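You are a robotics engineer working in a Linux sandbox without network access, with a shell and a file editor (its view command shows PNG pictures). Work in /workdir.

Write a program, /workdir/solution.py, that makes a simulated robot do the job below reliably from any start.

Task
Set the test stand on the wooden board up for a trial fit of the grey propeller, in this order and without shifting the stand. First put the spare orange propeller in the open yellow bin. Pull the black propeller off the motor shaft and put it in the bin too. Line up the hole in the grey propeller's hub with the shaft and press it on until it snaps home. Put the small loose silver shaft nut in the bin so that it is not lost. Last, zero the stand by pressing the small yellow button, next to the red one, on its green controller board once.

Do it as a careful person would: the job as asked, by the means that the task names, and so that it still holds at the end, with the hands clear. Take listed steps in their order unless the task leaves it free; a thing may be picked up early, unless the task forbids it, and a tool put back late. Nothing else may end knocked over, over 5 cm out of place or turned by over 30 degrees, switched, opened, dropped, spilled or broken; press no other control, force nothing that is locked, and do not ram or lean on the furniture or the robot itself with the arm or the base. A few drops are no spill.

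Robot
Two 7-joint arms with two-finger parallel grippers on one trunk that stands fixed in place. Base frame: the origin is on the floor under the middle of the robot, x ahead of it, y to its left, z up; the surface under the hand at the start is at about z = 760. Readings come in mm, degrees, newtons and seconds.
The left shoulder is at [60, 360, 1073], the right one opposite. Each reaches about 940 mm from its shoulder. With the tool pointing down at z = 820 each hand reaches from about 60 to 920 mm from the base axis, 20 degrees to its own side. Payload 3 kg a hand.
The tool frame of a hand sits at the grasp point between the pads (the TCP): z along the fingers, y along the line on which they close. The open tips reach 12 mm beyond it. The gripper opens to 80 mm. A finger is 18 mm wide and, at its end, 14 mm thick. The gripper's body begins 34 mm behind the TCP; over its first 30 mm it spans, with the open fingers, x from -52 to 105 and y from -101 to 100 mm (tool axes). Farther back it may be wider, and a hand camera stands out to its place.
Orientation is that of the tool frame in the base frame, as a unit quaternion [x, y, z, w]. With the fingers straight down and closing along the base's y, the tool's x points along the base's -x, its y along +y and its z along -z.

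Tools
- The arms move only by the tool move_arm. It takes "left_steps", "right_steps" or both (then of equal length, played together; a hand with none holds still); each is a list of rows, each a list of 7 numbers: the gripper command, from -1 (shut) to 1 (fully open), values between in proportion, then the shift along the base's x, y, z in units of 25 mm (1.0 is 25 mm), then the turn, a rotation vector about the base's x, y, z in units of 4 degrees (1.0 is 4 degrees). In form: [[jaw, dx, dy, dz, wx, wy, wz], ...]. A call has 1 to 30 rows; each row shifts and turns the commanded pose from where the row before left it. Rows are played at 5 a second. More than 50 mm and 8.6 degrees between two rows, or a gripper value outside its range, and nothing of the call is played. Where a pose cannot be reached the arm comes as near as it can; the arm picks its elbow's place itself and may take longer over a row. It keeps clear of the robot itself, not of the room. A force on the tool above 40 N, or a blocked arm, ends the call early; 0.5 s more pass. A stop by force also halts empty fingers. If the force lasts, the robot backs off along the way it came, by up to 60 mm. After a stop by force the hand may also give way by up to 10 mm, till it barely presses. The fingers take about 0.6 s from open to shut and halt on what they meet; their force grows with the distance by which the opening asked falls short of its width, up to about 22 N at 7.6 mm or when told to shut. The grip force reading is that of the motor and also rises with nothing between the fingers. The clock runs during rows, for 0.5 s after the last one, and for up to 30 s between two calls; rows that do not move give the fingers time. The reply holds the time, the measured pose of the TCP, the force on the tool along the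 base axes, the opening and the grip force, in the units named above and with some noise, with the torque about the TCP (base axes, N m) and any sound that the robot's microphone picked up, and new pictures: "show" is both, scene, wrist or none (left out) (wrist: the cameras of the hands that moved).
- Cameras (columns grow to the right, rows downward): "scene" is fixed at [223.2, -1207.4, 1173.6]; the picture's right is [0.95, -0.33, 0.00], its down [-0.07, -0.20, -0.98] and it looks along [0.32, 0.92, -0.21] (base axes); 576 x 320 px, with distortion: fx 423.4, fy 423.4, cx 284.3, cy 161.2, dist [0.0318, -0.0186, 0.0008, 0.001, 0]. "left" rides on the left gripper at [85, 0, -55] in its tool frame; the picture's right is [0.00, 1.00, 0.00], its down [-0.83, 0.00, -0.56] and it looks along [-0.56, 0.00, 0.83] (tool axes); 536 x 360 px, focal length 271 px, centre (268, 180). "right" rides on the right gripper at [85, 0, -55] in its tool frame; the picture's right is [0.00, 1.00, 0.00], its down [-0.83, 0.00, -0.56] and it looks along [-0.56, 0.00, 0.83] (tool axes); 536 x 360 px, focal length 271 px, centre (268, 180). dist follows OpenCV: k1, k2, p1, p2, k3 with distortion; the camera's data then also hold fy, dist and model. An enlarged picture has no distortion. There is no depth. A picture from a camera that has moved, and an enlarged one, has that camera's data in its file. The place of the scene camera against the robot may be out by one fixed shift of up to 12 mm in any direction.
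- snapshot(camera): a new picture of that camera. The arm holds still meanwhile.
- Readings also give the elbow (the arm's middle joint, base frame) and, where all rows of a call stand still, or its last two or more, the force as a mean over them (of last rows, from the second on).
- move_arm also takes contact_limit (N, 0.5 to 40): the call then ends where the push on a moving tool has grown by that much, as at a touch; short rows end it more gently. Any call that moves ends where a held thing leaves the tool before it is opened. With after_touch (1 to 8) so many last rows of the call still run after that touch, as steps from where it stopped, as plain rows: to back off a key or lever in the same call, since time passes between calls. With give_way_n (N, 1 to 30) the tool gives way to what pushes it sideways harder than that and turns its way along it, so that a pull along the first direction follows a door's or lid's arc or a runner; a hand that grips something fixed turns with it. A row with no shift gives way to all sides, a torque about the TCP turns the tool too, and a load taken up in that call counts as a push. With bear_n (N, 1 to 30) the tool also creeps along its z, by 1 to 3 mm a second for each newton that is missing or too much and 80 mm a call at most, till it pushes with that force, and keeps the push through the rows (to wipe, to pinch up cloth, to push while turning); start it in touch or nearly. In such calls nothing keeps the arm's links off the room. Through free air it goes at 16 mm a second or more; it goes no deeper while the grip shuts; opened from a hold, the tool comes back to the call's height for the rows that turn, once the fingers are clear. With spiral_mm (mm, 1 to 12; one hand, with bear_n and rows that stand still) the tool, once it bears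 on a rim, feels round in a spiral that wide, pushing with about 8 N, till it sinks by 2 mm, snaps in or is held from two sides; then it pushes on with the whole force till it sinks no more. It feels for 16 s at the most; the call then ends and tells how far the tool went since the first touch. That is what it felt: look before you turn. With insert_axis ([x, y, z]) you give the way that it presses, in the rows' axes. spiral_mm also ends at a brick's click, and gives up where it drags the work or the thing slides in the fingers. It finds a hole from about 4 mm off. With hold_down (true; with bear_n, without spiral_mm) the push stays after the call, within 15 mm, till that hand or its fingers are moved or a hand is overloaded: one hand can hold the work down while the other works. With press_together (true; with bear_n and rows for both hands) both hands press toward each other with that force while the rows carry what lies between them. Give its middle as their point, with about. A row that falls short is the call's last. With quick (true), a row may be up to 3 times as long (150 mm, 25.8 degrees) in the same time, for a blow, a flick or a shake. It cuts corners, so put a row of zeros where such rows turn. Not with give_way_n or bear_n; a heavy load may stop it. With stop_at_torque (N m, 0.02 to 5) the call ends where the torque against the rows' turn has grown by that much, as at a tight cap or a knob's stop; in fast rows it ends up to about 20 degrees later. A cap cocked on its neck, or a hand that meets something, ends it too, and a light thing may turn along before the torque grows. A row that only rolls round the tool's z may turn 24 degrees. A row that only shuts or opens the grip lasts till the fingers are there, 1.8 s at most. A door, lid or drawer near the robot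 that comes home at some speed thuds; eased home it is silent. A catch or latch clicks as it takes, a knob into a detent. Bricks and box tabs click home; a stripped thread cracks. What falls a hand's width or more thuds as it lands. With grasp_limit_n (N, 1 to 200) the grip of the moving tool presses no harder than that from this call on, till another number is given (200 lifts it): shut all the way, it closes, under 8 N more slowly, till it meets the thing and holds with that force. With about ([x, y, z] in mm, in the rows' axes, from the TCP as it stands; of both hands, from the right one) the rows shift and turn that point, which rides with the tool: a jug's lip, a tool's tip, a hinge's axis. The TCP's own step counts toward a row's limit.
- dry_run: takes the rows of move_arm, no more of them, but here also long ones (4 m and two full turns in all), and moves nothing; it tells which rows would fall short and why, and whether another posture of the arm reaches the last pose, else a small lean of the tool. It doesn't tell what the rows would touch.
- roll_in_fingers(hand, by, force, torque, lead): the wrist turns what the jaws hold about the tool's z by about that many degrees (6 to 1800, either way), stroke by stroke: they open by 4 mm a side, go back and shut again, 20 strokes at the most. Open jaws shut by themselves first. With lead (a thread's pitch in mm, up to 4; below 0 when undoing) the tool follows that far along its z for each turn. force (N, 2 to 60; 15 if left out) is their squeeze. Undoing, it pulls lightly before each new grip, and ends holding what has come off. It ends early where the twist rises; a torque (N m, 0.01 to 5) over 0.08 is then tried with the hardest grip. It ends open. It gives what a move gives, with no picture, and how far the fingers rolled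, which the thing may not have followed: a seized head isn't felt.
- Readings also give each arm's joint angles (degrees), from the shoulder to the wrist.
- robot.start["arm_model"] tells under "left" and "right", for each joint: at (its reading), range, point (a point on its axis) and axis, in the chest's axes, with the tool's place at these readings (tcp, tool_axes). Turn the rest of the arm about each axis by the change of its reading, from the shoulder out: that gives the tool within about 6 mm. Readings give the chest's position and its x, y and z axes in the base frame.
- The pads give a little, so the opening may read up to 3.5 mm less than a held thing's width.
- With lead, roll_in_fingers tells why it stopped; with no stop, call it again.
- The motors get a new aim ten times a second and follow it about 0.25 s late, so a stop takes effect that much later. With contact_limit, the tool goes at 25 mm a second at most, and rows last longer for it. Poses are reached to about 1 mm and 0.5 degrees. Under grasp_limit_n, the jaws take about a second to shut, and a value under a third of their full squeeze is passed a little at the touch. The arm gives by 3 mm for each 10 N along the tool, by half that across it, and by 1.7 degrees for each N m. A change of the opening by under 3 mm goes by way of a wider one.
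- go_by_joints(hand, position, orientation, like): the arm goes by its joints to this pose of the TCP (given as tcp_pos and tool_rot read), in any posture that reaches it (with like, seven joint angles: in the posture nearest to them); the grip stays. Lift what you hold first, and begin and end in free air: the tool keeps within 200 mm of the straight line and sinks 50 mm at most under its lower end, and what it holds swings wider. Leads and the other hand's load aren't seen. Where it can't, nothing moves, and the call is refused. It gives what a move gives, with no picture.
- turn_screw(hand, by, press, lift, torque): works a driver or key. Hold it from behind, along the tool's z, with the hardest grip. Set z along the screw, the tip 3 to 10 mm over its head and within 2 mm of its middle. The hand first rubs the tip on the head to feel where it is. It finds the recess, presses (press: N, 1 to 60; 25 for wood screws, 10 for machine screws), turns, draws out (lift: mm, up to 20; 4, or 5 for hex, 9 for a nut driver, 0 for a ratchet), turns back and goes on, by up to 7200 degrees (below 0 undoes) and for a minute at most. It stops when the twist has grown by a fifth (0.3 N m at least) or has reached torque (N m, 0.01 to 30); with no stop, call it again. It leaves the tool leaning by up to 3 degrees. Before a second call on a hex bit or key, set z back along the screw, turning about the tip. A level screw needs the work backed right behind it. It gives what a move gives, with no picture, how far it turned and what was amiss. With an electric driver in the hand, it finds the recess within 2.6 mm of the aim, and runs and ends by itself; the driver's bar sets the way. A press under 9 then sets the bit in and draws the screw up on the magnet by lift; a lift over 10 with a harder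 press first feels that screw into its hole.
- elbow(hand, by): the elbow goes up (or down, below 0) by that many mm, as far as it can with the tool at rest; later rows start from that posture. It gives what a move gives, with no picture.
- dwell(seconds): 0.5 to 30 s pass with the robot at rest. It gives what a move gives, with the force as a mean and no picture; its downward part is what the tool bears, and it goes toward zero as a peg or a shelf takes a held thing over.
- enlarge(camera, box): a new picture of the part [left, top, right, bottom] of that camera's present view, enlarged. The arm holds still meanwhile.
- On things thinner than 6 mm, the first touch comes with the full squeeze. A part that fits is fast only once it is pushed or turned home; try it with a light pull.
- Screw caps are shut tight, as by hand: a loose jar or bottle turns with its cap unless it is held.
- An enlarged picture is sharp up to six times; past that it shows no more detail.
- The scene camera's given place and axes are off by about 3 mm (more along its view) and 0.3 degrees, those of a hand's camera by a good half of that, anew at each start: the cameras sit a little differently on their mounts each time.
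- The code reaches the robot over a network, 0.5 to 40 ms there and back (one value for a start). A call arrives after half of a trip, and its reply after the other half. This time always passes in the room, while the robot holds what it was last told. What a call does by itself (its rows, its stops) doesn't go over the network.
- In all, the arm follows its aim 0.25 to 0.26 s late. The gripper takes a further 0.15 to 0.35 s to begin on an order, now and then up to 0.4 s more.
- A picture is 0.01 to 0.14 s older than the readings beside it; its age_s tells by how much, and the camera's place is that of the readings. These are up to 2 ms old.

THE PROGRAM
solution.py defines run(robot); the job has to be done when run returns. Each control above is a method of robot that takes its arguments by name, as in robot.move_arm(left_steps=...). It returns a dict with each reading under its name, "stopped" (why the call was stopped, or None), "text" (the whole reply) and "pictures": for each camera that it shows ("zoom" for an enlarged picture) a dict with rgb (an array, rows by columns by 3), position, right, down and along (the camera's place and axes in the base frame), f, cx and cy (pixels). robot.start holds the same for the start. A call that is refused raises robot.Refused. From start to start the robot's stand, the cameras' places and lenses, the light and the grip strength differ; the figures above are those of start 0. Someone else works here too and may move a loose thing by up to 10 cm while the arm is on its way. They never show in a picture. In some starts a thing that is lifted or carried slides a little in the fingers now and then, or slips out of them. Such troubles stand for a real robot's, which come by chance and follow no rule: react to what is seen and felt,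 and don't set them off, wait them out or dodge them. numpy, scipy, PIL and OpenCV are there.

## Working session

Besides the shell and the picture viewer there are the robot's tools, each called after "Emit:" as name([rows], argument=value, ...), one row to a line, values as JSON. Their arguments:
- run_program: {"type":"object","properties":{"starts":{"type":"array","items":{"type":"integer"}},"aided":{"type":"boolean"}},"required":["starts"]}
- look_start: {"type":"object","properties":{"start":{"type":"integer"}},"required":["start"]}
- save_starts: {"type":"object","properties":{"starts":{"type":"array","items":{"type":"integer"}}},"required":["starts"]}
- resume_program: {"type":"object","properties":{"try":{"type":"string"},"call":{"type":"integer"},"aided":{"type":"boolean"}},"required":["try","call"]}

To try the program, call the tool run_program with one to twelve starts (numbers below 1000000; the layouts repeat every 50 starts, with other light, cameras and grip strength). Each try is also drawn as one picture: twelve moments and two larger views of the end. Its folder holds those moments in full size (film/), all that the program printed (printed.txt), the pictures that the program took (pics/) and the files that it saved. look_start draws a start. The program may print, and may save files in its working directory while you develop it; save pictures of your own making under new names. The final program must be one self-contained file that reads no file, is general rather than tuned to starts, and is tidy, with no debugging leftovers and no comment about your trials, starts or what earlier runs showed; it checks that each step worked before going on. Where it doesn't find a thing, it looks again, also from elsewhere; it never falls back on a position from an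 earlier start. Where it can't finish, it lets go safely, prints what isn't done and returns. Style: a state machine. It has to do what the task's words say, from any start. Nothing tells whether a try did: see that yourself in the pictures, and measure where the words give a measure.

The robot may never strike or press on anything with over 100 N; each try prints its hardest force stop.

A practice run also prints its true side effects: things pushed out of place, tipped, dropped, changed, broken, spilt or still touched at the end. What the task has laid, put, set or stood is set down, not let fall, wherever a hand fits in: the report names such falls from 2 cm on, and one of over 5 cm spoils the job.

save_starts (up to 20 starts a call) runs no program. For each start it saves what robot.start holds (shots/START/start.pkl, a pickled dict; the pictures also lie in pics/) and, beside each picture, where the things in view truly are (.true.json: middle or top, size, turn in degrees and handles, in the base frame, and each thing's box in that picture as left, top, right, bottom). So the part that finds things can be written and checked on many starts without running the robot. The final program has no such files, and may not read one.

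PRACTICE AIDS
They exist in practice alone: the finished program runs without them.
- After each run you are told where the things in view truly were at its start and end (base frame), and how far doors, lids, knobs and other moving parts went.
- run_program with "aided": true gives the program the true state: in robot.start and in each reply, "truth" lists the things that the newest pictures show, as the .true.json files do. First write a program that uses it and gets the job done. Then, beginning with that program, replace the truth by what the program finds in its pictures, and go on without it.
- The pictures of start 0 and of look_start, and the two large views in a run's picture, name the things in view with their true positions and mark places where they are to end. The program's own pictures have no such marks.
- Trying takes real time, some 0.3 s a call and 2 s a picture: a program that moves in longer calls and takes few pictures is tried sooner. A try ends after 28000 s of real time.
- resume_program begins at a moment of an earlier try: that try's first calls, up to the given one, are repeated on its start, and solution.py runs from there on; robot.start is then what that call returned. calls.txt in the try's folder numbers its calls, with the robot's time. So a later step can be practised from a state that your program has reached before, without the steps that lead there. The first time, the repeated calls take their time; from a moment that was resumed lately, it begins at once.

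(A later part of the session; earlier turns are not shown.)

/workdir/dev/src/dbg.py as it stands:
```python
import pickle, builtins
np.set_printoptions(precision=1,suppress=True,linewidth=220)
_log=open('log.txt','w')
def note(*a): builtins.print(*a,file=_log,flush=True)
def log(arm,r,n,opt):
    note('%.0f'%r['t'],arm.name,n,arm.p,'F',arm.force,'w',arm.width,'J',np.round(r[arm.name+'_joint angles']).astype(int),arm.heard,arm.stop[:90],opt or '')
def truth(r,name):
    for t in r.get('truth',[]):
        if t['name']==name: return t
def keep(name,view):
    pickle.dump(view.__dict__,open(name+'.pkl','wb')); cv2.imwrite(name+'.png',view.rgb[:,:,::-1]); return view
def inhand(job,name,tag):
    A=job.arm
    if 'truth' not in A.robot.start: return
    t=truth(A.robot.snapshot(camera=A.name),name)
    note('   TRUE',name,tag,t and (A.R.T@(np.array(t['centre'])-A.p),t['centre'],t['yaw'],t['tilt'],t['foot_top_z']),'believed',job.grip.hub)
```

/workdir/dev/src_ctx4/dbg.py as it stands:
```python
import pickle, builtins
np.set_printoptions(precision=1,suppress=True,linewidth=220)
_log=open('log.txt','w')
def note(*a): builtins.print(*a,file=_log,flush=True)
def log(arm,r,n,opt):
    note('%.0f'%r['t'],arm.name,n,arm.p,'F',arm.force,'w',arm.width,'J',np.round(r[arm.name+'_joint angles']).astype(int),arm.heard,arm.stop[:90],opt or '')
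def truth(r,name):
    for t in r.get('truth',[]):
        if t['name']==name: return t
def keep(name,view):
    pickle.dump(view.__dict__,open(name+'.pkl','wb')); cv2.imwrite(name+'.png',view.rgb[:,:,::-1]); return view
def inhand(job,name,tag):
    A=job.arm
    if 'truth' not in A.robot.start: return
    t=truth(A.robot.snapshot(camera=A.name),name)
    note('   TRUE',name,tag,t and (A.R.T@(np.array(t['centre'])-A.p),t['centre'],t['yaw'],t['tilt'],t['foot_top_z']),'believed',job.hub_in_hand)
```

```bash
cd /workdir; ls dev dev/src runs | head -120; wc -l dev/src/*; cat dev/build.sh
```

```text
dev:
binopt.py
build.sh
camerr.py
camerr2.py
ds.py
e1.py
e10.py
e11.py
e12.py
e13.py
e14.py
e15.py
e16.py
e17.py
e18.py
e2.py
e3.py
e4.py
e5.py
e6.py
e7.py
e8.py
e9.py
fk.py
geo.py
hubs.py
ik.py
lg.sh
lib0.py
lib1.py
m.png
m1.png
m2.png
mont.py
newprop.py
o1.txt
o2.txt
src
src_ctx4
sub.py
t1.py
t10.py
t11.py
t12.py
t2.py
t3.py
t4.pkl
t4.py
t5.py
t6.py
t7.py
t8.py
t9.py
t_drop.py
t_press.py
tab.py
v1.py
v2.py
v3.py
v4.py
v5.py
v6.py
v7.py
v8.py
v9.py

dev/src:
a_base.py
b_see.py
c_stand.py
d_job.py
dbg.py

runs:
002_start1
004_start0
005_start0
006_start0
007_start0
008_start0
009_start0
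010_start0
011_start0
012_start0
012_start4
013_start0
014_start1
014_start2
014_start3
014_start5
014_start6
014_start7
014_start8
014_start9
015_start1
015_start8
017_start1
018_start1
019_start0
019_start11
020_start0
021_start0
022_start10
022_start32
023_start10
024_start11
024_start13
024_start14
024_start15
024_start16
024_start19
024_start24
024_start32
024_start40
024_start42
025_start0
026_start11
027_start11
027_start42
  364 dev/src/a_base.py
  275 dev/src/b_see.py
  171 dev/src/c_stand.py
  596 dev/src/d_job.py
   16 dev/src/dbg.py
 1422 total
cd /workdir/dev/src
if [ "$1" = final ]; then cat a_base.py b_see.py c_stand.py d_job.py | grep -v '#DBG' > /workdir/solution.py
else cat a_base.py b_see.py c_stand.py d_job.py dbg.py > /workdir/solution.py; fi
python -m py_compile /workdir/solution.py && wc -l /workdir/solution.py
```

```bash
cd /workdir; cat dev/src/a_base.py; cat dev/src/dbg.py
```

```text
"""Sets the motor test stand up for a trial fit of the grey propeller.

Lengths are in mm, angles in degrees, positions in the robot's base frame.
"""
import math
from dataclasses import dataclass

import cv2
import numpy as np
from scipy.spatial.transform import Rotation

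X, Y, UP = np.eye(3)
DOWNWARD = np.diag([-1.0, 1.0, -1.0])
TABLE = 760.0

# The robot's own measures (tool frame).
CAMERA_PLACE = np.array([85.0, 0.0, -55.0])
CAMERA_TILT = 34.2
CAMERA_AXES = Rotation.from_euler("zy", [90, -CAMERA_TILT], degrees=True).as_matrix()  # right, down, along
PAD_THICKNESS = 7.3
PAD_CORNER = np.array([0.0, 33.5, 81.5])  # between the pads' rear corners, in camera axes
SHOULDER = np.array([60.0, 360.0, 1073.0])
WRIST_LENGTH, WRIST_OFFSET, FULL_STRETCH = 207.0, 88.0, 719.0
PARKING = np.array([480.0, 380.0, 1080.0])
AT_REST = [0, -23, 0, 141, 0, 62, 0]
CLEAR_HEIGHT = TABLE + 250
HAND_BOXES = [((-22, 22), (-101, 101), (-100, -34)), ((-52, -22), (-30, 30), (-81, -44)),
              ((22, 107), (-45, 45), (-82, -48)), ((-50, 50), (-50, 50), (-220, -100)), ((-9, 9), (-30, 30), (-34, 12))]
HAND = np.vstack([np.stack(np.meshgrid(*(np.linspace(*span, 9) for span in box)), -1).reshape(-1, 3) for box in HAND_BOXES])


class Trouble(Exception):
    """A step did not work out; the state machine decides what follows."""


class Slip(Trouble):
    """A hand has lost what it held."""

    def __init__(self, thing, place):
        super().__init__(f"the {thing} slipped out of the fingers")
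        self.thing, self.place = thing, place


# ---------------------------------------------------------------- geometry

def unit(v):
    return np.asarray(v, float) / np.linalg.norm(v)


def length(v):
    return float(np.linalg.norm(v))


def cos(angle):
    return math.cos(math.radians(angle))


def sin(angle):
    return math.sin(math.radians(angle))


def heading(angle):
    return np.array([cos(angle), sin(angle), 0.0])


def bearing(v):
    return math.degrees(math.atan2(v[1], v[0]))


def wrap(angle):
    return (angle + 180) % 360 - 180


def at_height(point, z):
    return np.array([point[0], point[1], z], float)


def turn(axis, angle):
    return Rotation.from_rotvec(unit(axis) * math.radians(angle)).as_matrix()


def frame(z, x):
    z = unit(z)
    x = unit(x - z * (x @ z))
    return np.column_stack([x, np.cross(z, x), z])


def lean(side, normal, angle):
    """Tool frame that points against normal, tipped by angle toward side, where its camera is."""
    return frame(side * sin(angle) - normal * cos(angle), side)


def meet(rays):
    """The point nearest to all rays, and its greatest distance from one of them."""
    across = [np.eye(3) - np.outer(d, d) for _, d in rays]
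    point = np.linalg.lstsq(sum(across), sum(m @ o for m, (o, _) in zip(across, rays)), rcond=None)[0]
    return point, max(length(m @ (point - o)) for m, (o, _) in zip(across, rays))


# ---------------------------------------------------------------- pictures

class View:
    """A hand camera's picture with the camera's place, corrected for its mount."""

    def __init__(self, picture, shift):
        self.rgb = np.ascontiguousarray(picture["rgb"])
        self.origin = np.asarray(picture["position"], float) + shift
        self.axes = np.array([picture["right"], picture["down"], picture["along"]], float)
        self.f = picture["f"]
        self.centre = np.array([picture["cx"], picture["cy"]]) - 0.5
        self.clear = np.ones(self.rgb.shape[:2], np.uint8)

    def pixel(self, points):
        local = (np.asarray(points, float) - self.origin) @ self.axes.T
        return self.centre + self.f * local[..., :2] / np.maximum(local[..., 2:], 1e-3)

    def ray(self, pixel):
        return self.origin, unit(np.append((np.asarray(pixel) - self.centre) / self.f, 1) @ self.axes)

    def ray_to(self, point):
        return self.origin, unit(point - self.origin)

    def onto(self, pixel, point, normal=UP):
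        """Where a pixel's ray meets the plane through point."""
        origin, way = self.ray(pixel)
        return origin + way * ((point - origin) @ normal) / (way @ normal)

    def hide(self, points):
        outline = cv2.convexHull(np.clip(self.pixel(points), -2e4, 2e4).astype(np.int32))
        cv2.fillConvexPoly(self.clear, outline, 0)


class Plan:
    """A view redrawn to scale on a plane: columns along ex, rows along ey."""

    def __init__(self, view, middle, reach, step, ex=X, ey=Y):
        self.middle, self.step, self.ex, self.ey = np.asarray(middle, float), step, ex, ey
        self.half = int(round(reach / step))
        ticks = np.arange(-self.half, self.half + 1) * step
        self.x, self.y = np.meshgrid(ticks, ticks)
        grid = view.pixel(self.middle + self.x[..., None] * ex + self.y[..., None] * ey).astype(np.float32)
        source = view.rgb.astype(np.float32)
        crowding = step * view.f / length(self.middle - view.origin)
        if crowding > 1.3:
            source = cv2.GaussianBlur(source, (0, 0), crowding / 2.5)
        self.rgb = cv2.remap(source, grid, None, cv2.INTER_LINEAR, borderMode=cv2.BORDER_REPLICATE)
        self.seen = cv2.remap(view.clear, grid, None, cv2.INTER_NEAREST) > 0

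    def point(self, column, row):
        return self.middle + self.step * ((column - self.half) * self.ex + (row - self.half) * self.ey)


def pad_corner(rgb, side):
    """Pixel where a wide-open finger's dark pad forms a corner with the light finger, and its contrast."""
    grey = np.log(rgb.astype(np.float32).mean(axis=2) + 8)[:, ::-side]
    crop = cv2.resize(grey[242:346, 88:156], None, fx=4, fy=4, interpolation=cv2.INTER_CUBIC)
    v, u = (np.mgrid[0:240, 0:96] + 0.5) / 4 - np.array([33, 4])[:, None, None]
    inward = u - np.where(v < 0, -0.47 * v, 0.53 * v)
    edge = (-inward * np.exp(-inward ** 2 / 4) * (np.abs(v) > 1.5)).astype(np.float32)
    _, contrast, _, (x, y) = cv2.minMaxLoc(cv2.matchTemplate(crop, edge, cv2.TM_CCORR) / np.abs(edge).sum())
    column = 92 + x / 4
    return np.array([column if side < 0 else rgb.shape[1] - column, 275 + y / 4]), contrast


def mount_error(picture, opening):
    """How far a hand camera sits from its stated place, in its own axes, judged by the open fingers."""
    (left, left_contrast), (right, right_contrast) = (pad_corner(picture["rgb"], side) for side in (-1, 1))
    if min(left_contrast, right_contrast) < 0.12 or abs(left[1] - right[1]) > 5:
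        return None
    depth = (opening + 2 * PAD_THICKNESS) * picture["f"] / (right[0] - left[0])
    seen = np.append(((left + right) / 2 - [picture["cx"], picture["cy"]]) / picture["f"], 1) * depth
    return PAD_CORNER - seen if length(PAD_CORNER - seen) < 8 else None


# ---------------------------------------------------------------- arms

class Arm:
    """One arm: straight moves, reach checks and its camera."""

    def __init__(self, robot, name):
        self.robot, self.name = robot, name
        self.side = 1 if name == "left" else -1
        self.shoulder = SHOULDER * [1, self.side, 1]
        self.jaw = 1.0
        self.heard = self.stop = ""
        self.load, self.least_width, self.parked = None, 0, False
        self.bias = self.mount = np.zeros(3)
        self.read(robot.start)
        picture = robot.start["pictures"][name]
        self.bias = np.asarray(picture["position"]) - self.R @ CAMERA_PLACE - self.p
        self.read(robot.start)
        self.aim = (self.p, self.R)
        self.take(robot.start, name)

    def read(self, reply):
        self.p = np.array(reply[self.name + "_tcp_pos"], float) + self.bias
        self.R = Rotation.from_quat(reply[self.name + "_tool_rot"]).as_matrix()
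        self.width = reply[self.name + "_gripper_width"]
        self.force = np.array(reply[self.name + "_contact_force"], float)

    def outward(self, point):
        return unit(at_height(point - self.shoulder, 0))

    def attitude(self, p, R):
        """An orientation as tilt and yaw, the yaw counted within the wrist's range."""
        axis = np.cross(-UP, R[:, 2])
        tilt = axis / max(length(axis), 1e-9) * math.acos(np.clip(-R[2, 2], -1, 1))
        yaw = bearing((Rotation.from_rotvec(tilt).as_matrix().T @ R @ DOWNWARD)[:, 0])
        middle = bearing(p - self.shoulder) - 45 * self.side
        return np.append(np.degrees(tilt), middle + wrap(yaw - middle))

    def rows(self, start, end, step):
        first, last = self.attitude(*start), self.attitude(*end)
        count = max(1, math.ceil(max(length(end[0] - start[0]) / step, length(last - first) / 6.4)))
        rows, before = [], start[1]
        for angles in np.linspace(first, last, count + 1)[1:]:
            R = Rotation.from_rotvec(angles[:3], degrees=True).as_matrix() @ turn(UP, angles[3]) @ DOWNWARD
            twist = Rotation.from_matrix(R @ before.T).as_rotvec(degrees=True)
            rows.append(self.row((end[0] - start[0]) / count, twist))
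            before = R
        return rows

    def row(self, shift=(0, 0, 0), twist=(0, 0, 0)):
        return [float(v) for v in (self.jaw, *np.divide(shift, 25), *np.divide(twist, 4))]

    def play(self, rows, **options):
        """Plays rows; tells whether all of them ran as asked. Raises Slip when the hand loses its load."""
        self.heard = ""
        for first in range(0, len(rows), 30):
            reply = self.robot.move_arm(**{self.name + "_steps": rows[first:first + 30]}, **options)
            self.read(reply)
            self.aim = (self.p, self.R)
            self.heard += "".join(line for line in reply["text"].splitlines() if line.startswith("heard"))
            self.stop = reply["stopped"] or ("out of reach" if "out of reach" in reply["text"] else "")
            log(self, reply, len(rows), options)  #DBG
            if self.load and ("left the tool" in self.stop or self.width < self.least_width):
                thing, self.load = self.load, None
                raise Slip(thing, self.p)
            if self.stop:
                return False
        return True

    def follow(self, poses, step=40, **options):
        """Goes through the poses on straight lines. Only a move that feels for contact may end early."""
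        rows = [self.rows(start, end, step) for start, end in zip([self.aim] + poses, poses)]
        self.parked = False
        if self.play(sum(rows, []) + [self.row()], **options):
            if length(self.p - poses[-1][0]) < 2.5:
                self.aim = poses[-1]
            return True
        if "left the tool" in self.stop:
            nearest = min(range(len(poses)), key=lambda i: length(poses[i][0] - self.p))
            return self.follow(poses[nearest:], step, **options)
        if "contact_limit" not in options or "reach" in self.stop:
            raise Trouble(f"the {self.name} arm was stopped ({self.stop[:60]})")
        return False

    def go(self, p, R=None, step=40, **options):
        return self.follow([(np.asarray(p, float), self.aim[1] if R is None else R)], step, **options)

    def way(self, p, R, level):
        """Poses that lead up to a level, across and down."""
        start, turned = self.aim
        return [(at_height(start, max(start[2], level)), turned), (at_height(p, max(p[2], level)), R), (p, R)]

    def travel(self, p, R, level=CLEAR_HEIGHT):
        self.follow(self.way(p, R, level))

    def park(self):
        """Goes up and then by the joints to the side, which also unwinds the arm."""
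        if self.parked:
            return
        self.play(self.rows(self.aim, (at_height(self.aim[0], max(self.aim[0][2], CLEAR_HEIGHT)), self.aim[1]), 40))
        if self.p[2] < CLEAR_HEIGHT - 50:
            raise Trouble(f"the {self.name} hand cannot rise")
        place = PARKING * [1, self.side, 1]
        self.read(self.robot.go_by_joints(hand=self.name, position=place.tolist(), orientation=[0, 1, 0, 0], like=AT_REST))
        note("parked", self.name, self.p)  #DBG
        self.aim, self.parked = (self.p, self.R), True

    def settle(self, p, R=None, step=40, within=0.9, **options):
        """Moves, then takes out what the arm missed, a part at a time."""
        R = self.aim[1] if R is None else R
        for _ in range(6):
            if not self.go(p, R, step, **options):
                return False
            if length(self.p - p) < within:
                break
            self.aim = (self.aim[0] + 0.4 * (self.p - self.aim[0]), self.aim[1])
        return True

    def jaws(self, opening, **options):
        aim = self.aim
        self.jaw, self.load = opening / 40 - 1, None
        if self.play([self.row()] * 4, **options) and not options:
            self.aim = aim

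    def grip(self, name, least, most, **options):
        """Shuts the fingers; tells whether they hold something of that width."""
        self.jaws(0, **options)
        if least < self.width < most:
            self.load, self.least_width = name, least - 2
        return self.load is not None

    def wrist(self, p, R):
        """About where the wrist is in a pose."""
        joint = p - R[:, 2] * WRIST_LENGTH
        return joint + WRIST_OFFSET * frame(R[:, 2], self.shoulder - joint)[:, 0]

    def stretch(self, p, R):
        return length(self.wrist(p, R) - self.shoulder)

    def comfortable(self, p, R):
        """Whether the wrist stays inside the arm's reach and its own range of turn."""
        yaw = self.attitude(p, R)[3] - bearing(p - self.shoulder) + 45 * self.side
        return self.stretch(p, R) < FULL_STRETCH - 8 and abs(yaw) < 150

    def reaches(self, poses):
        rows = sum((self.rows(start, end, 40) for start, end in zip([self.aim] + poses, poses)), [])
        return "fall short" not in self.robot.dry_run(**{self.name + "_steps": merged(rows)})["text"]

    def station(self, target, distance, R):
        """Where the TCP has to be for the camera to look at target from that far."""
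        return target - R @ (distance * CAMERA_AXES[:, 2] + CAMERA_PLACE)

    def take(self, reply, key):
        picture = reply["pictures"][key]
        self.p = np.asarray(picture["position"], float) - self.R @ CAMERA_PLACE
        if key == self.name and self.width > 79 and not self.mount.any():
            error = mount_error(picture, self.width)
            if error is not None:
                self.mount = CAMERA_AXES @ error
        view = View(picture, self.R @ self.mount)
        for side in (-1, 1):
            gap = self.width / 2 - 1.5
            for near, far, outer in ((13, -9, 15), (-9, -45, 30)):
                corners = [[x, side * (gap + y), z] for x in (-10, 10) for y, z in
                           ((0, near), (15, near), (0, far), (outer, far))]
                view.hide(self.p + np.array(corners) @ self.R.T)
        return view

    def look(self, target=None, zoom=1):
        if zoom == 1:
            return self.take(self.robot.snapshot(camera=self.name), self.name)
        whole = self.robot.start["pictures"][self.name]
        size = np.array(whole["rgb"].shape[1::-1])
        local = CAMERA_AXES.T @ (self.R.T @ (target - self.p) - CAMERA_PLACE - self.mount)
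        middle = [whole["cx"], whole["cy"]] + whole["f"] * local[:2] / local[2]
        corner = np.clip(middle - size / zoom / 2, 0, size - size / zoom)
        box = [int(v) for v in (*corner, *(corner + size / zoom))]
        return self.take(self.robot.enlarge(camera=self.name, box=box), "zoom")


def merged(rows):
    """The same way in at most 30 longer rows."""
    fused = []
    for group in np.array_split(np.array(rows), min(30, len(rows))):
        twist = Rotation.identity()
        for row in group:
            twist = Rotation.from_rotvec(row[4:] * 4, degrees=True) * twist
        fused.append([float(v) for v in (group[0, 0], *group[:, 1:4].sum(axis=0), *twist.as_rotvec(degrees=True) / 4)])
    return fused


import pickle, builtins
np.set_printoptions(precision=1,suppress=True,linewidth=220)
_log=open('log.txt','w')
def note(*a): builtins.print(*a,file=_log,flush=True)
def log(arm,r,n,opt):
    note('%.0f'%r['t'],arm.name,n,arm.p,'F',arm.force,'w',arm.width,'J',np.round(r[arm.name+'_joint angles']).astype(int),arm.heard,arm.stop[:90],opt or '')
def truth(r,name):
    for t in r.get('truth',[]):
        if t['name']==name: return t
def keep(name,view):
    pickle.dump(view.__dict__,open(name+'.pkl','wb')); cv2.imwrite(name+'.png',view.rgb[:,:,::-1]); return view
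def inhand(job,name,tag):
    A=job.arm
    if 'truth' not in A.robot.start: return
    t=truth(A.robot.snapshot(camera=A.name),name)
    note('   TRUE',name,tag,t and (A.R.T@(np.array(t['centre'])-A.p),t['centre'],t['yaw'],t['tilt'],t['foot_top_z']),'believed',job.grip.hub)
```

```bash
cd /workdir; cat dev/src/b_see.py
```

```text
# ---------------------------------------------------------------- loose things

@dataclass(frozen=True)
class Propeller:
    name: str
    span: float
    chord: float
    shade: tuple


ORANGE = Propeller("orange propeller", 178, 18.6, (1.72, 0.56, 0.66))
GREY = Propeller("grey propeller", 203, 16.6, (1.78, 0.04, 0.04))
BLACK = Propeller("black propeller", 215, 18.0, (1.36, 0.06, 0.06))
HUB_RADIUS, HUB_LENGTH, HOLE_RADIUS = 6.9, 9.0, 2.55
NUT_RADIUS, NUT_LENGTH = 5.0, 13.0
BIN_LENGTH, BIN_WIDTH, BIN_HEIGHT, BIN_FLOOR = 235.0, 150.0, 125.0, 4.0


@dataclass
class Sighting:
    """Where a thing lies, the direction of its length and how well it matched."""
    place: np.ndarray
    along: np.ndarray
    score: float


def shades(rgb):
    """Brightness, red over green and green over blue, all as logarithms."""
    logs = np.log(rgb.astype(np.float32) + 8)
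    return np.dstack([0.35 * logs.mean(axis=2), logs[..., 0] - logs[..., 1], logs[..., 1] - logs[..., 2]])


def magnitude(image):
    return np.sqrt(np.einsum("...k,...k", image, image))


def summit(scores):
    """The best score of a map, with its column and row to a fraction of a cell."""
    _, best, _, (column, row) = cv2.minMaxLoc(scores)
    padded = np.pad(scores, 1, mode="reflect")
    lines = padded[row + 1, column:column + 3], padded[row:row + 3, column + 1]
    dx, dy = ((c - a) / max(4 * b - 2 * a - 2 * c, 1e-9) for a, b, c in lines)
    return best, column + dx, row + dy


def match(plan, image, template):
    """Slides a template over an image that is centred on the plan; gives the best mean product and its place."""
    template = (template / np.abs(template).sum()).astype(np.float32)
    scores = cv2.matchTemplate(image.astype(np.float32), template, cv2.TM_CCORR)
    score, column, row = summit(scores)
    return score, plan.point(plan.half + column - scores.shape[1] // 2, plan.half + row - scores.shape[0] // 2)


def peaks(scores, least, apart):
    """Local maxima of a map as (score, column, row), best first."""
    top = (scores >= cv2.dilate(scores, np.ones((apart, apart)))) & (scores > least)
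    return sorted(((scores[row, column], column, row) for row, column in np.argwhere(top)), reverse=True)


def distinct(sightings, apart, count):
    """The best few sightings that lie apart from each other."""
    kept = []
    for sighting in sorted(sightings, key=lambda s: -s.score):
        if len(kept) < count and all(length(sighting.place - other.place) > apart for other in kept):
            kept.append(sighting)
    return kept


def blade_edges(kind, roll):
    """Points on the blades' four edges and the normals there, seen from above with the propeller rolled about its length."""
    share, stations = np.linspace(0.14, 0.95, 18), [0.1, 0.2, 0.3, 0.5, 0.7, 0.9, 1.0]
    middle = np.interp(share, stations, [0, 0.4, 1, 1.9, 1.1, -0.8, -1.4]) * -cos(roll)
    half = np.interp(share, stations, [0.36, 0.45, 0.71, 1, 0.97, 0.67, 0.2]) * kind.chord / 2
    pitch = np.interp(share, [0.3, 1], [0.6, 0.18])
    halves = {end: np.maximum(half * abs(cos(roll) - end * sin(roll) * pitch), 1) for end in (1, -1)}
    points = np.array([end * (share * kind.span / 2 + 1j * (middle + side * halves[end])) for end in halves for side in (1, -1)])
    return points, 1j * np.exp(1j * np.angle(np.gradient(points, axis=1)))


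class Edges(Plan):
    """A plan of the table with the direction of its edges, however faint. Its places are complex numbers."""

    def __init__(self, view, middle, reach):
        super().__init__(view, at_height(middle, TABLE + 6), reach, 0.7)
        self.shade = shades(self.rgb)
        smooth = cv2.GaussianBlur(np.log(self.rgb + 8), (0, 0), 1.15)
        slope = cv2.Sobel(smooth, -1, 1, 0) + 1j * cv2.Sobel(smooth, -1, 0, 1)
        energy = (np.abs(slope) ** 2).mean(axis=2)
        faint = 0.0045 + 0.03 * cv2.dilate(energy, np.ones((9, 9)))
        self.normals = (slope ** 2).mean(axis=2) / (energy + faint) * self.seen  # at twice their angle
        around = (np.arange(-14, 15) + 1j * np.arange(-14, 15)[:, None]) * self.step
        rings = sum(np.exp(-(np.abs(around) - radius) ** 2) for radius in (HUB_RADIUS, HOLE_RADIUS))
        rings = rings / rings.sum() * np.exp(2j * np.angle(around))
        self.hubs = sum(cv2.filter2D(part(self.normals), -1, part(rings)) for part in (np.real, np.imag))

    def flat(self, point):
        return complex(*(point - self.middle)[:2])

    def at(self, image, places):
        rows, columns = (np.rint(part / self.step).astype(int) + self.half for part in (places.imag, places.real))
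        return image[rows, columns]

    def fit(self, kind, hubs, angles, roll):
        """The best fit of a propeller among hub places and angles: by its hub, its edges, the weakest most, and its shade."""
        points, normals = (np.exp(1j * np.radians(angles))[:, None, None] * part for part in blade_edges(kind, roll))
        points = hubs[:, None, None, None] + points
        seen = self.at(self.seen, points)
        edges = ((self.at(self.normals, points) * np.conj(normals) ** 2).real.sum(axis=-1) + 0.5) / (seen.sum(axis=-1) + 2)
        scores = 0.35 * (edges.mean(axis=-1) + edges.min(axis=-1)) + 0.3 * self.at(self.hubs, hubs)[:, None]
        hub, angle = np.unravel_index(scores.argmax(), scores.shape)
        inside = (points[hub, angle, ::2] + points[hub, angle, 1::2]) / 2
        shown = self.at(self.shade, inside[self.at(self.seen, inside)])
        off_shade = length(np.median(shown, axis=0) - kind.shade) if len(shown) > 10 else 1
        return Sighting(self.middle + [hubs[hub].real, hubs[hub].imag, 0], heading(angles[angle]),
                        scores[hub, angle] - 2 * max(off_shade - 0.2, 0))


def find_propeller(view, kind, middle, reach):
    """Tries the propeller's outline on everything that looks like a hub."""
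    plan = Edges(view, middle, reach + kind.span / 2 + 8)
    hubs = peaks(plan.hubs * (np.hypot(plan.x, plan.y) < reach), 0.12, 11)[:80]
    guesses = [plan.fit(kind, np.array([plan.flat(plan.point(column, row))]), np.arange(180), roll)
               for _, column, row in hubs for roll in (0, 180, 70, -70)]
    shifts = (np.arange(-3, 4) + 1j * np.arange(-3, 4)[:, None]).ravel() * plan.step
    fits = [plan.fit(kind, plan.flat(guess.place) + shifts, bearing(guess.along) + np.arange(-2, 2.1, 0.5), roll)
            for guess in distinct(guesses, 4, 4) for roll in (0, 180, 35, -35, 70, -70)]
    best = max(fits, key=lambda fit: fit.score, default=None)
    if best is None or best.score < 0.47:
        return None
    contrast, hole = find_hole(view, best.place + 3 * UP, UP, 3)
    if contrast > 0.15:
        best.place = hole - 3 * UP
    return best


def find_hole(view, middle, normal, reach):
    """The dark bore in a light hub's face near middle, and its contrast."""
    ex = unit(np.cross(normal, view.axes[1]))
    plan = Plan(view, middle, reach + HUB_RADIUS, 0.2, ex, np.cross(normal, ex))
    radius = np.hypot(plan.x, plan.y)[int(reach * 5):-int(reach * 5), int(reach * 5):-int(reach * 5)]
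    bore, face = radius < HOLE_RADIUS, (radius > HOLE_RADIUS) & (radius < HUB_RADIUS - 2)
    return match(plan, np.log(plan.rgb.mean(axis=2) + 8), face / face.sum() - bore / bore.sum())


def fit_hub(view, middle, axes):
    """Fits the rim and both ends of the bore to a held hub, seen a little from the side of its first axis.

    The axes run along the blades, across them and out of the hub's face. Gives the shift from
    middle along them, the tilt about the second one, and how clearly the weakest edge shows.
    """
    light = np.log(view.rgb.mean(axis=2, dtype=np.float32) + 8)

    def edge(centres, radius, angles, blur):
        smooth = cv2.GaussianBlur(light, (0, 0), blur)
        slope = np.dstack([cv2.Sobel(smooth, -1, 1, 0), cv2.Sobel(smooth, -1, 0, 1)]) * blur
        ring = np.column_stack([np.cos(np.radians(angles)), np.sin(np.radians(angles))]) @ axes[:2]
        pixels = view.pixel(centres[:, None] + radius * ring)
        normals = pixels - view.pixel(centres[:, None])
        across = (cv2.remap(slope, pixels.astype(np.float32), None, cv2.INTER_LINEAR) * normals).sum(axis=2)
        across = np.abs(across) / magnitude(normals)
        return (across / (across + 0.6)).mean(axis=1)

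    face = expected = middle + axes[2] * HUB_LENGTH / 2
    sight = unit(face - view.origin)
    for counts, steps, blur in (((32, 5, 4), (0.25, 0.25, 2), 2.5), ((5, 5, 8), (0.06, 0.06, 0.3), 1.2)):
        ticks = [np.arange(-count, count + 1) * step for count, step in zip(counts, steps)]
        faces = face + np.stack(np.meshgrid(*ticks), -1).reshape(-1, 3) @ np.array([axes[0], axes[1], sight])
        bore, rim = edge(faces, HOLE_RADIUS, np.arange(0, 360, 10), blur), edge(faces, HUB_RADIUS, np.r_[-40:41:8, 120:241:6], blur)
        best = np.argmax(bore + rim)
        face = faces[best]
    note("face", axes @ (face - expected), bore[best], rim[best])  #DBG
    depth = (face - expected) @ axes[2]
    if abs(depth) < 2.5:  # less than the picture tells about depth
        face = face - sight * depth / (sight @ axes[2])
    tilts = np.arange(-5, 14, 0.25)
    outward = np.column_stack([np.sin(np.radians(tilts)), 0 * tilts, np.cos(np.radians(tilts))]) @ axes
    far_end = edge(face - outward * HUB_LENGTH, HOLE_RADIUS, np.arange(150, 211, 5), 1.2)
    tilt = np.argmax(far_end)
    shift = axes @ (face - outward[tilt] * HUB_LENGTH / 2 - middle)
    return shift, tilts[tilt], min(bore[best], rim[best], far_end[tilt] - 0.25)


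def blobs(mask):
    """Outlines of a mask's regions, largest first."""
    contours, _ = cv2.findContours(mask.astype(np.uint8), cv2.RETR_EXTERNAL, cv2.CHAIN_APPROX_NONE)
    return sorted(contours, key=cv2.contourArea, reverse=True)


def is_yellow(rgb):
    _, red, green = np.moveaxis(shades(rgb), 2, 0)
    return (green - red > 0.42) & (red > -0.12) & (red < 0.36)


def find_bin(view, middle, reach):
    """The rectangle round the largest yellow region, at the height of the rim; the score is 1 for a true fit."""
    plan = Plan(view, at_height(middle, TABLE + BIN_HEIGHT), reach, 1)
    yellow = (plan.seen & is_yellow(plan.rgb)).astype(np.uint8)
    regions = blobs(cv2.morphologyEx(yellow, cv2.MORPH_OPEN, np.ones((3, 3))))
    if not regions or cv2.contourArea(cv2.convexHull(regions[0])) < 0.2 * BIN_LENGTH * BIN_WIDTH:
        return None
    centre, size, angle = cv2.minAreaRect(regions[0])
    along = heading(angle if size[0] > size[1] else angle + 90)
    misfit = max(abs(max(size) - BIN_LENGTH), abs(min(size) - BIN_WIDTH))
    return Sighting(at_height(plan.point(*centre), TABLE), along if along @ X > 0 else -along, 1 - misfit / 100)


def bin_has_moved(view, box):
    """Whether the bin's outline fits a picture from close by clearly better somewhere else."""
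    pixels = np.argwhere(view.clear[::10, ::10]) * 10
    yellow = is_yellow(view.rgb)[tuple(pixels.T)]
    ways = np.column_stack([(pixels[:, ::-1] - view.centre) / view.f, np.ones(len(pixels))]) @ view.axes
    drops = view.origin[2] - TABLE - np.linspace(0, BIN_HEIGHT, 8)
    hits = view.origin + drops[:, None, None] * ways / np.maximum(-ways[:, 2:], 0.01) - box.place
    ahead, aside = hits @ box.along, hits @ np.cross(UP, box.along)

    def misfit(x, y):
        return np.mean(yellow != ((np.abs(ahead - x) < BIN_LENGTH / 2) & (np.abs(aside - y) < BIN_WIDTH / 2)).any(axis=0))

    fits = [(misfit(x, y), math.hypot(x, y) > 15) for x in range(-120, 121, 10) for y in range(-120, 121, 10)]
    note("bin misfit", min(fit for fit, far in fits if far), min(fit for fit, far in fits if not far))  #DBG
    return min(fit for fit, far in fits if far) < min(fit for fit, far in fits if not far) - 0.01


def background(plan):
    """The shades of a plan without its small things."""
    coarse = cv2.resize(np.clip(plan.rgb, 0, 255).astype(np.uint8), None, fx=0.25, fy=0.25, interpolation=cv2.INTER_AREA)
    return shades(cv2.resize(cv2.medianBlur(coarse, 15), plan.rgb.shape[1::-1]))


def propeller_in_bin(view, kind, box):
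    """Whether enough that is redder or darker than the yellow shows between the bin's walls."""
    plan = Plan(view, box.place + 15 * UP, BIN_LENGTH / 2, 1, box.along, np.cross(UP, box.along))
    change = shades(plan.rgb) - background(plan)
    shows = change[..., 1] > 0.25 if kind is ORANGE else change[..., 0] < -0.22
    return (shows & plan.seen & (np.abs(plan.x) < BIN_LENGTH / 2 - 25) & (np.abs(plan.y) < BIN_WIDTH / 2 - 10)).sum() > 500


def nut_in_bin(view, box):
    """Whether a speck of the nut's size breaks the bin's smooth floor; there the nut mirrors the yellow."""
    plan = Plan(view, box.place + (BIN_FLOOR + NUT_RADIUS) * UP, BIN_LENGTH / 2, 0.5, box.along, np.cross(UP, box.along))
    inside = plan.seen & (np.abs(plan.x) < BIN_LENGTH / 2 - 25) & (np.abs(plan.y) < BIN_WIDTH / 2 - 8)
    differs = ((magnitude(shades(plan.rgb) - background(plan)) > 0.12) & inside).astype(np.uint8)
    solid = cv2.morphologyEx(cv2.morphologyEx(differs, cv2.MORPH_CLOSE, np.ones((7, 7))), cv2.MORPH_OPEN, np.ones((9, 9)))
    sizes = (np.array(cv2.minAreaRect(region)[1]) * plan.step for region in blobs(solid))
    return any(size.min() > 6 and size.max() < 22 for size in sizes)


def find_nuts(view, middle, reach):
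    """Lone, light and colourless spots as long as the nut; its flanks mirror the ground and may be missing."""
    step = 0.5
    plan = Plan(view, at_height(middle, TABLE + NUT_RADIUS + 1), reach + 15, step)
    shade = shades(plan.rgb)
    ground = background(plan)
    tint, own_tint = ground[..., 1:].sum(axis=2), shade[..., 1:].sum(axis=2)
    differs = np.where(tint > 0.2, own_tint < 0.7 * tint, (shade - ground)[..., 0] > 0.2) & plan.seen
    mask = cv2.morphologyEx(differs.astype(np.uint8), cv2.MORPH_CLOSE, np.ones((5, 5)))
    sight = view.origin - plan.middle
    blur = 1.5 * length(sight) / view.f
    expected = NUT_LENGTH + 2 * NUT_RADIUS * (length(sight) / sight[2] - 1)
    found = []
    for region in blobs(cv2.morphologyEx(mask, cv2.MORPH_OPEN, np.ones((3, 3)))):
        centre, size, _ = cv2.minAreaRect(region)
        short, long = min(size) * step, max(size) * step
        if not (3.5 < short < 2 * NUT_RADIUS + 3 + blur and 8.3 < long < expected + 3 + blur):
            continue
        apart = np.hypot(plan.x - (centre[0] - plan.half) * step, plan.y - (centre[1] - plan.half) * step)
        around = (apart > long / 2 + 3) & (apart < long / 2 + 6)
        own = shade[apart < 3].mean(axis=0)
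        if own[0] > 1.62 and length(own[1:]) < 0.35 and mask[around].mean() < 0.15 and plan.seen[around].mean() > 0.7:
            moments = cv2.moments(region)
            angle = math.degrees(math.atan2(2 * moments["mu11"], moments["mu20"] - moments["mu02"])) / 2
            found.append(Sighting(plan.point(*centre), heading(angle), 1 - abs(long - expected) / 10))
    return distinct(found, 10, 6)
```

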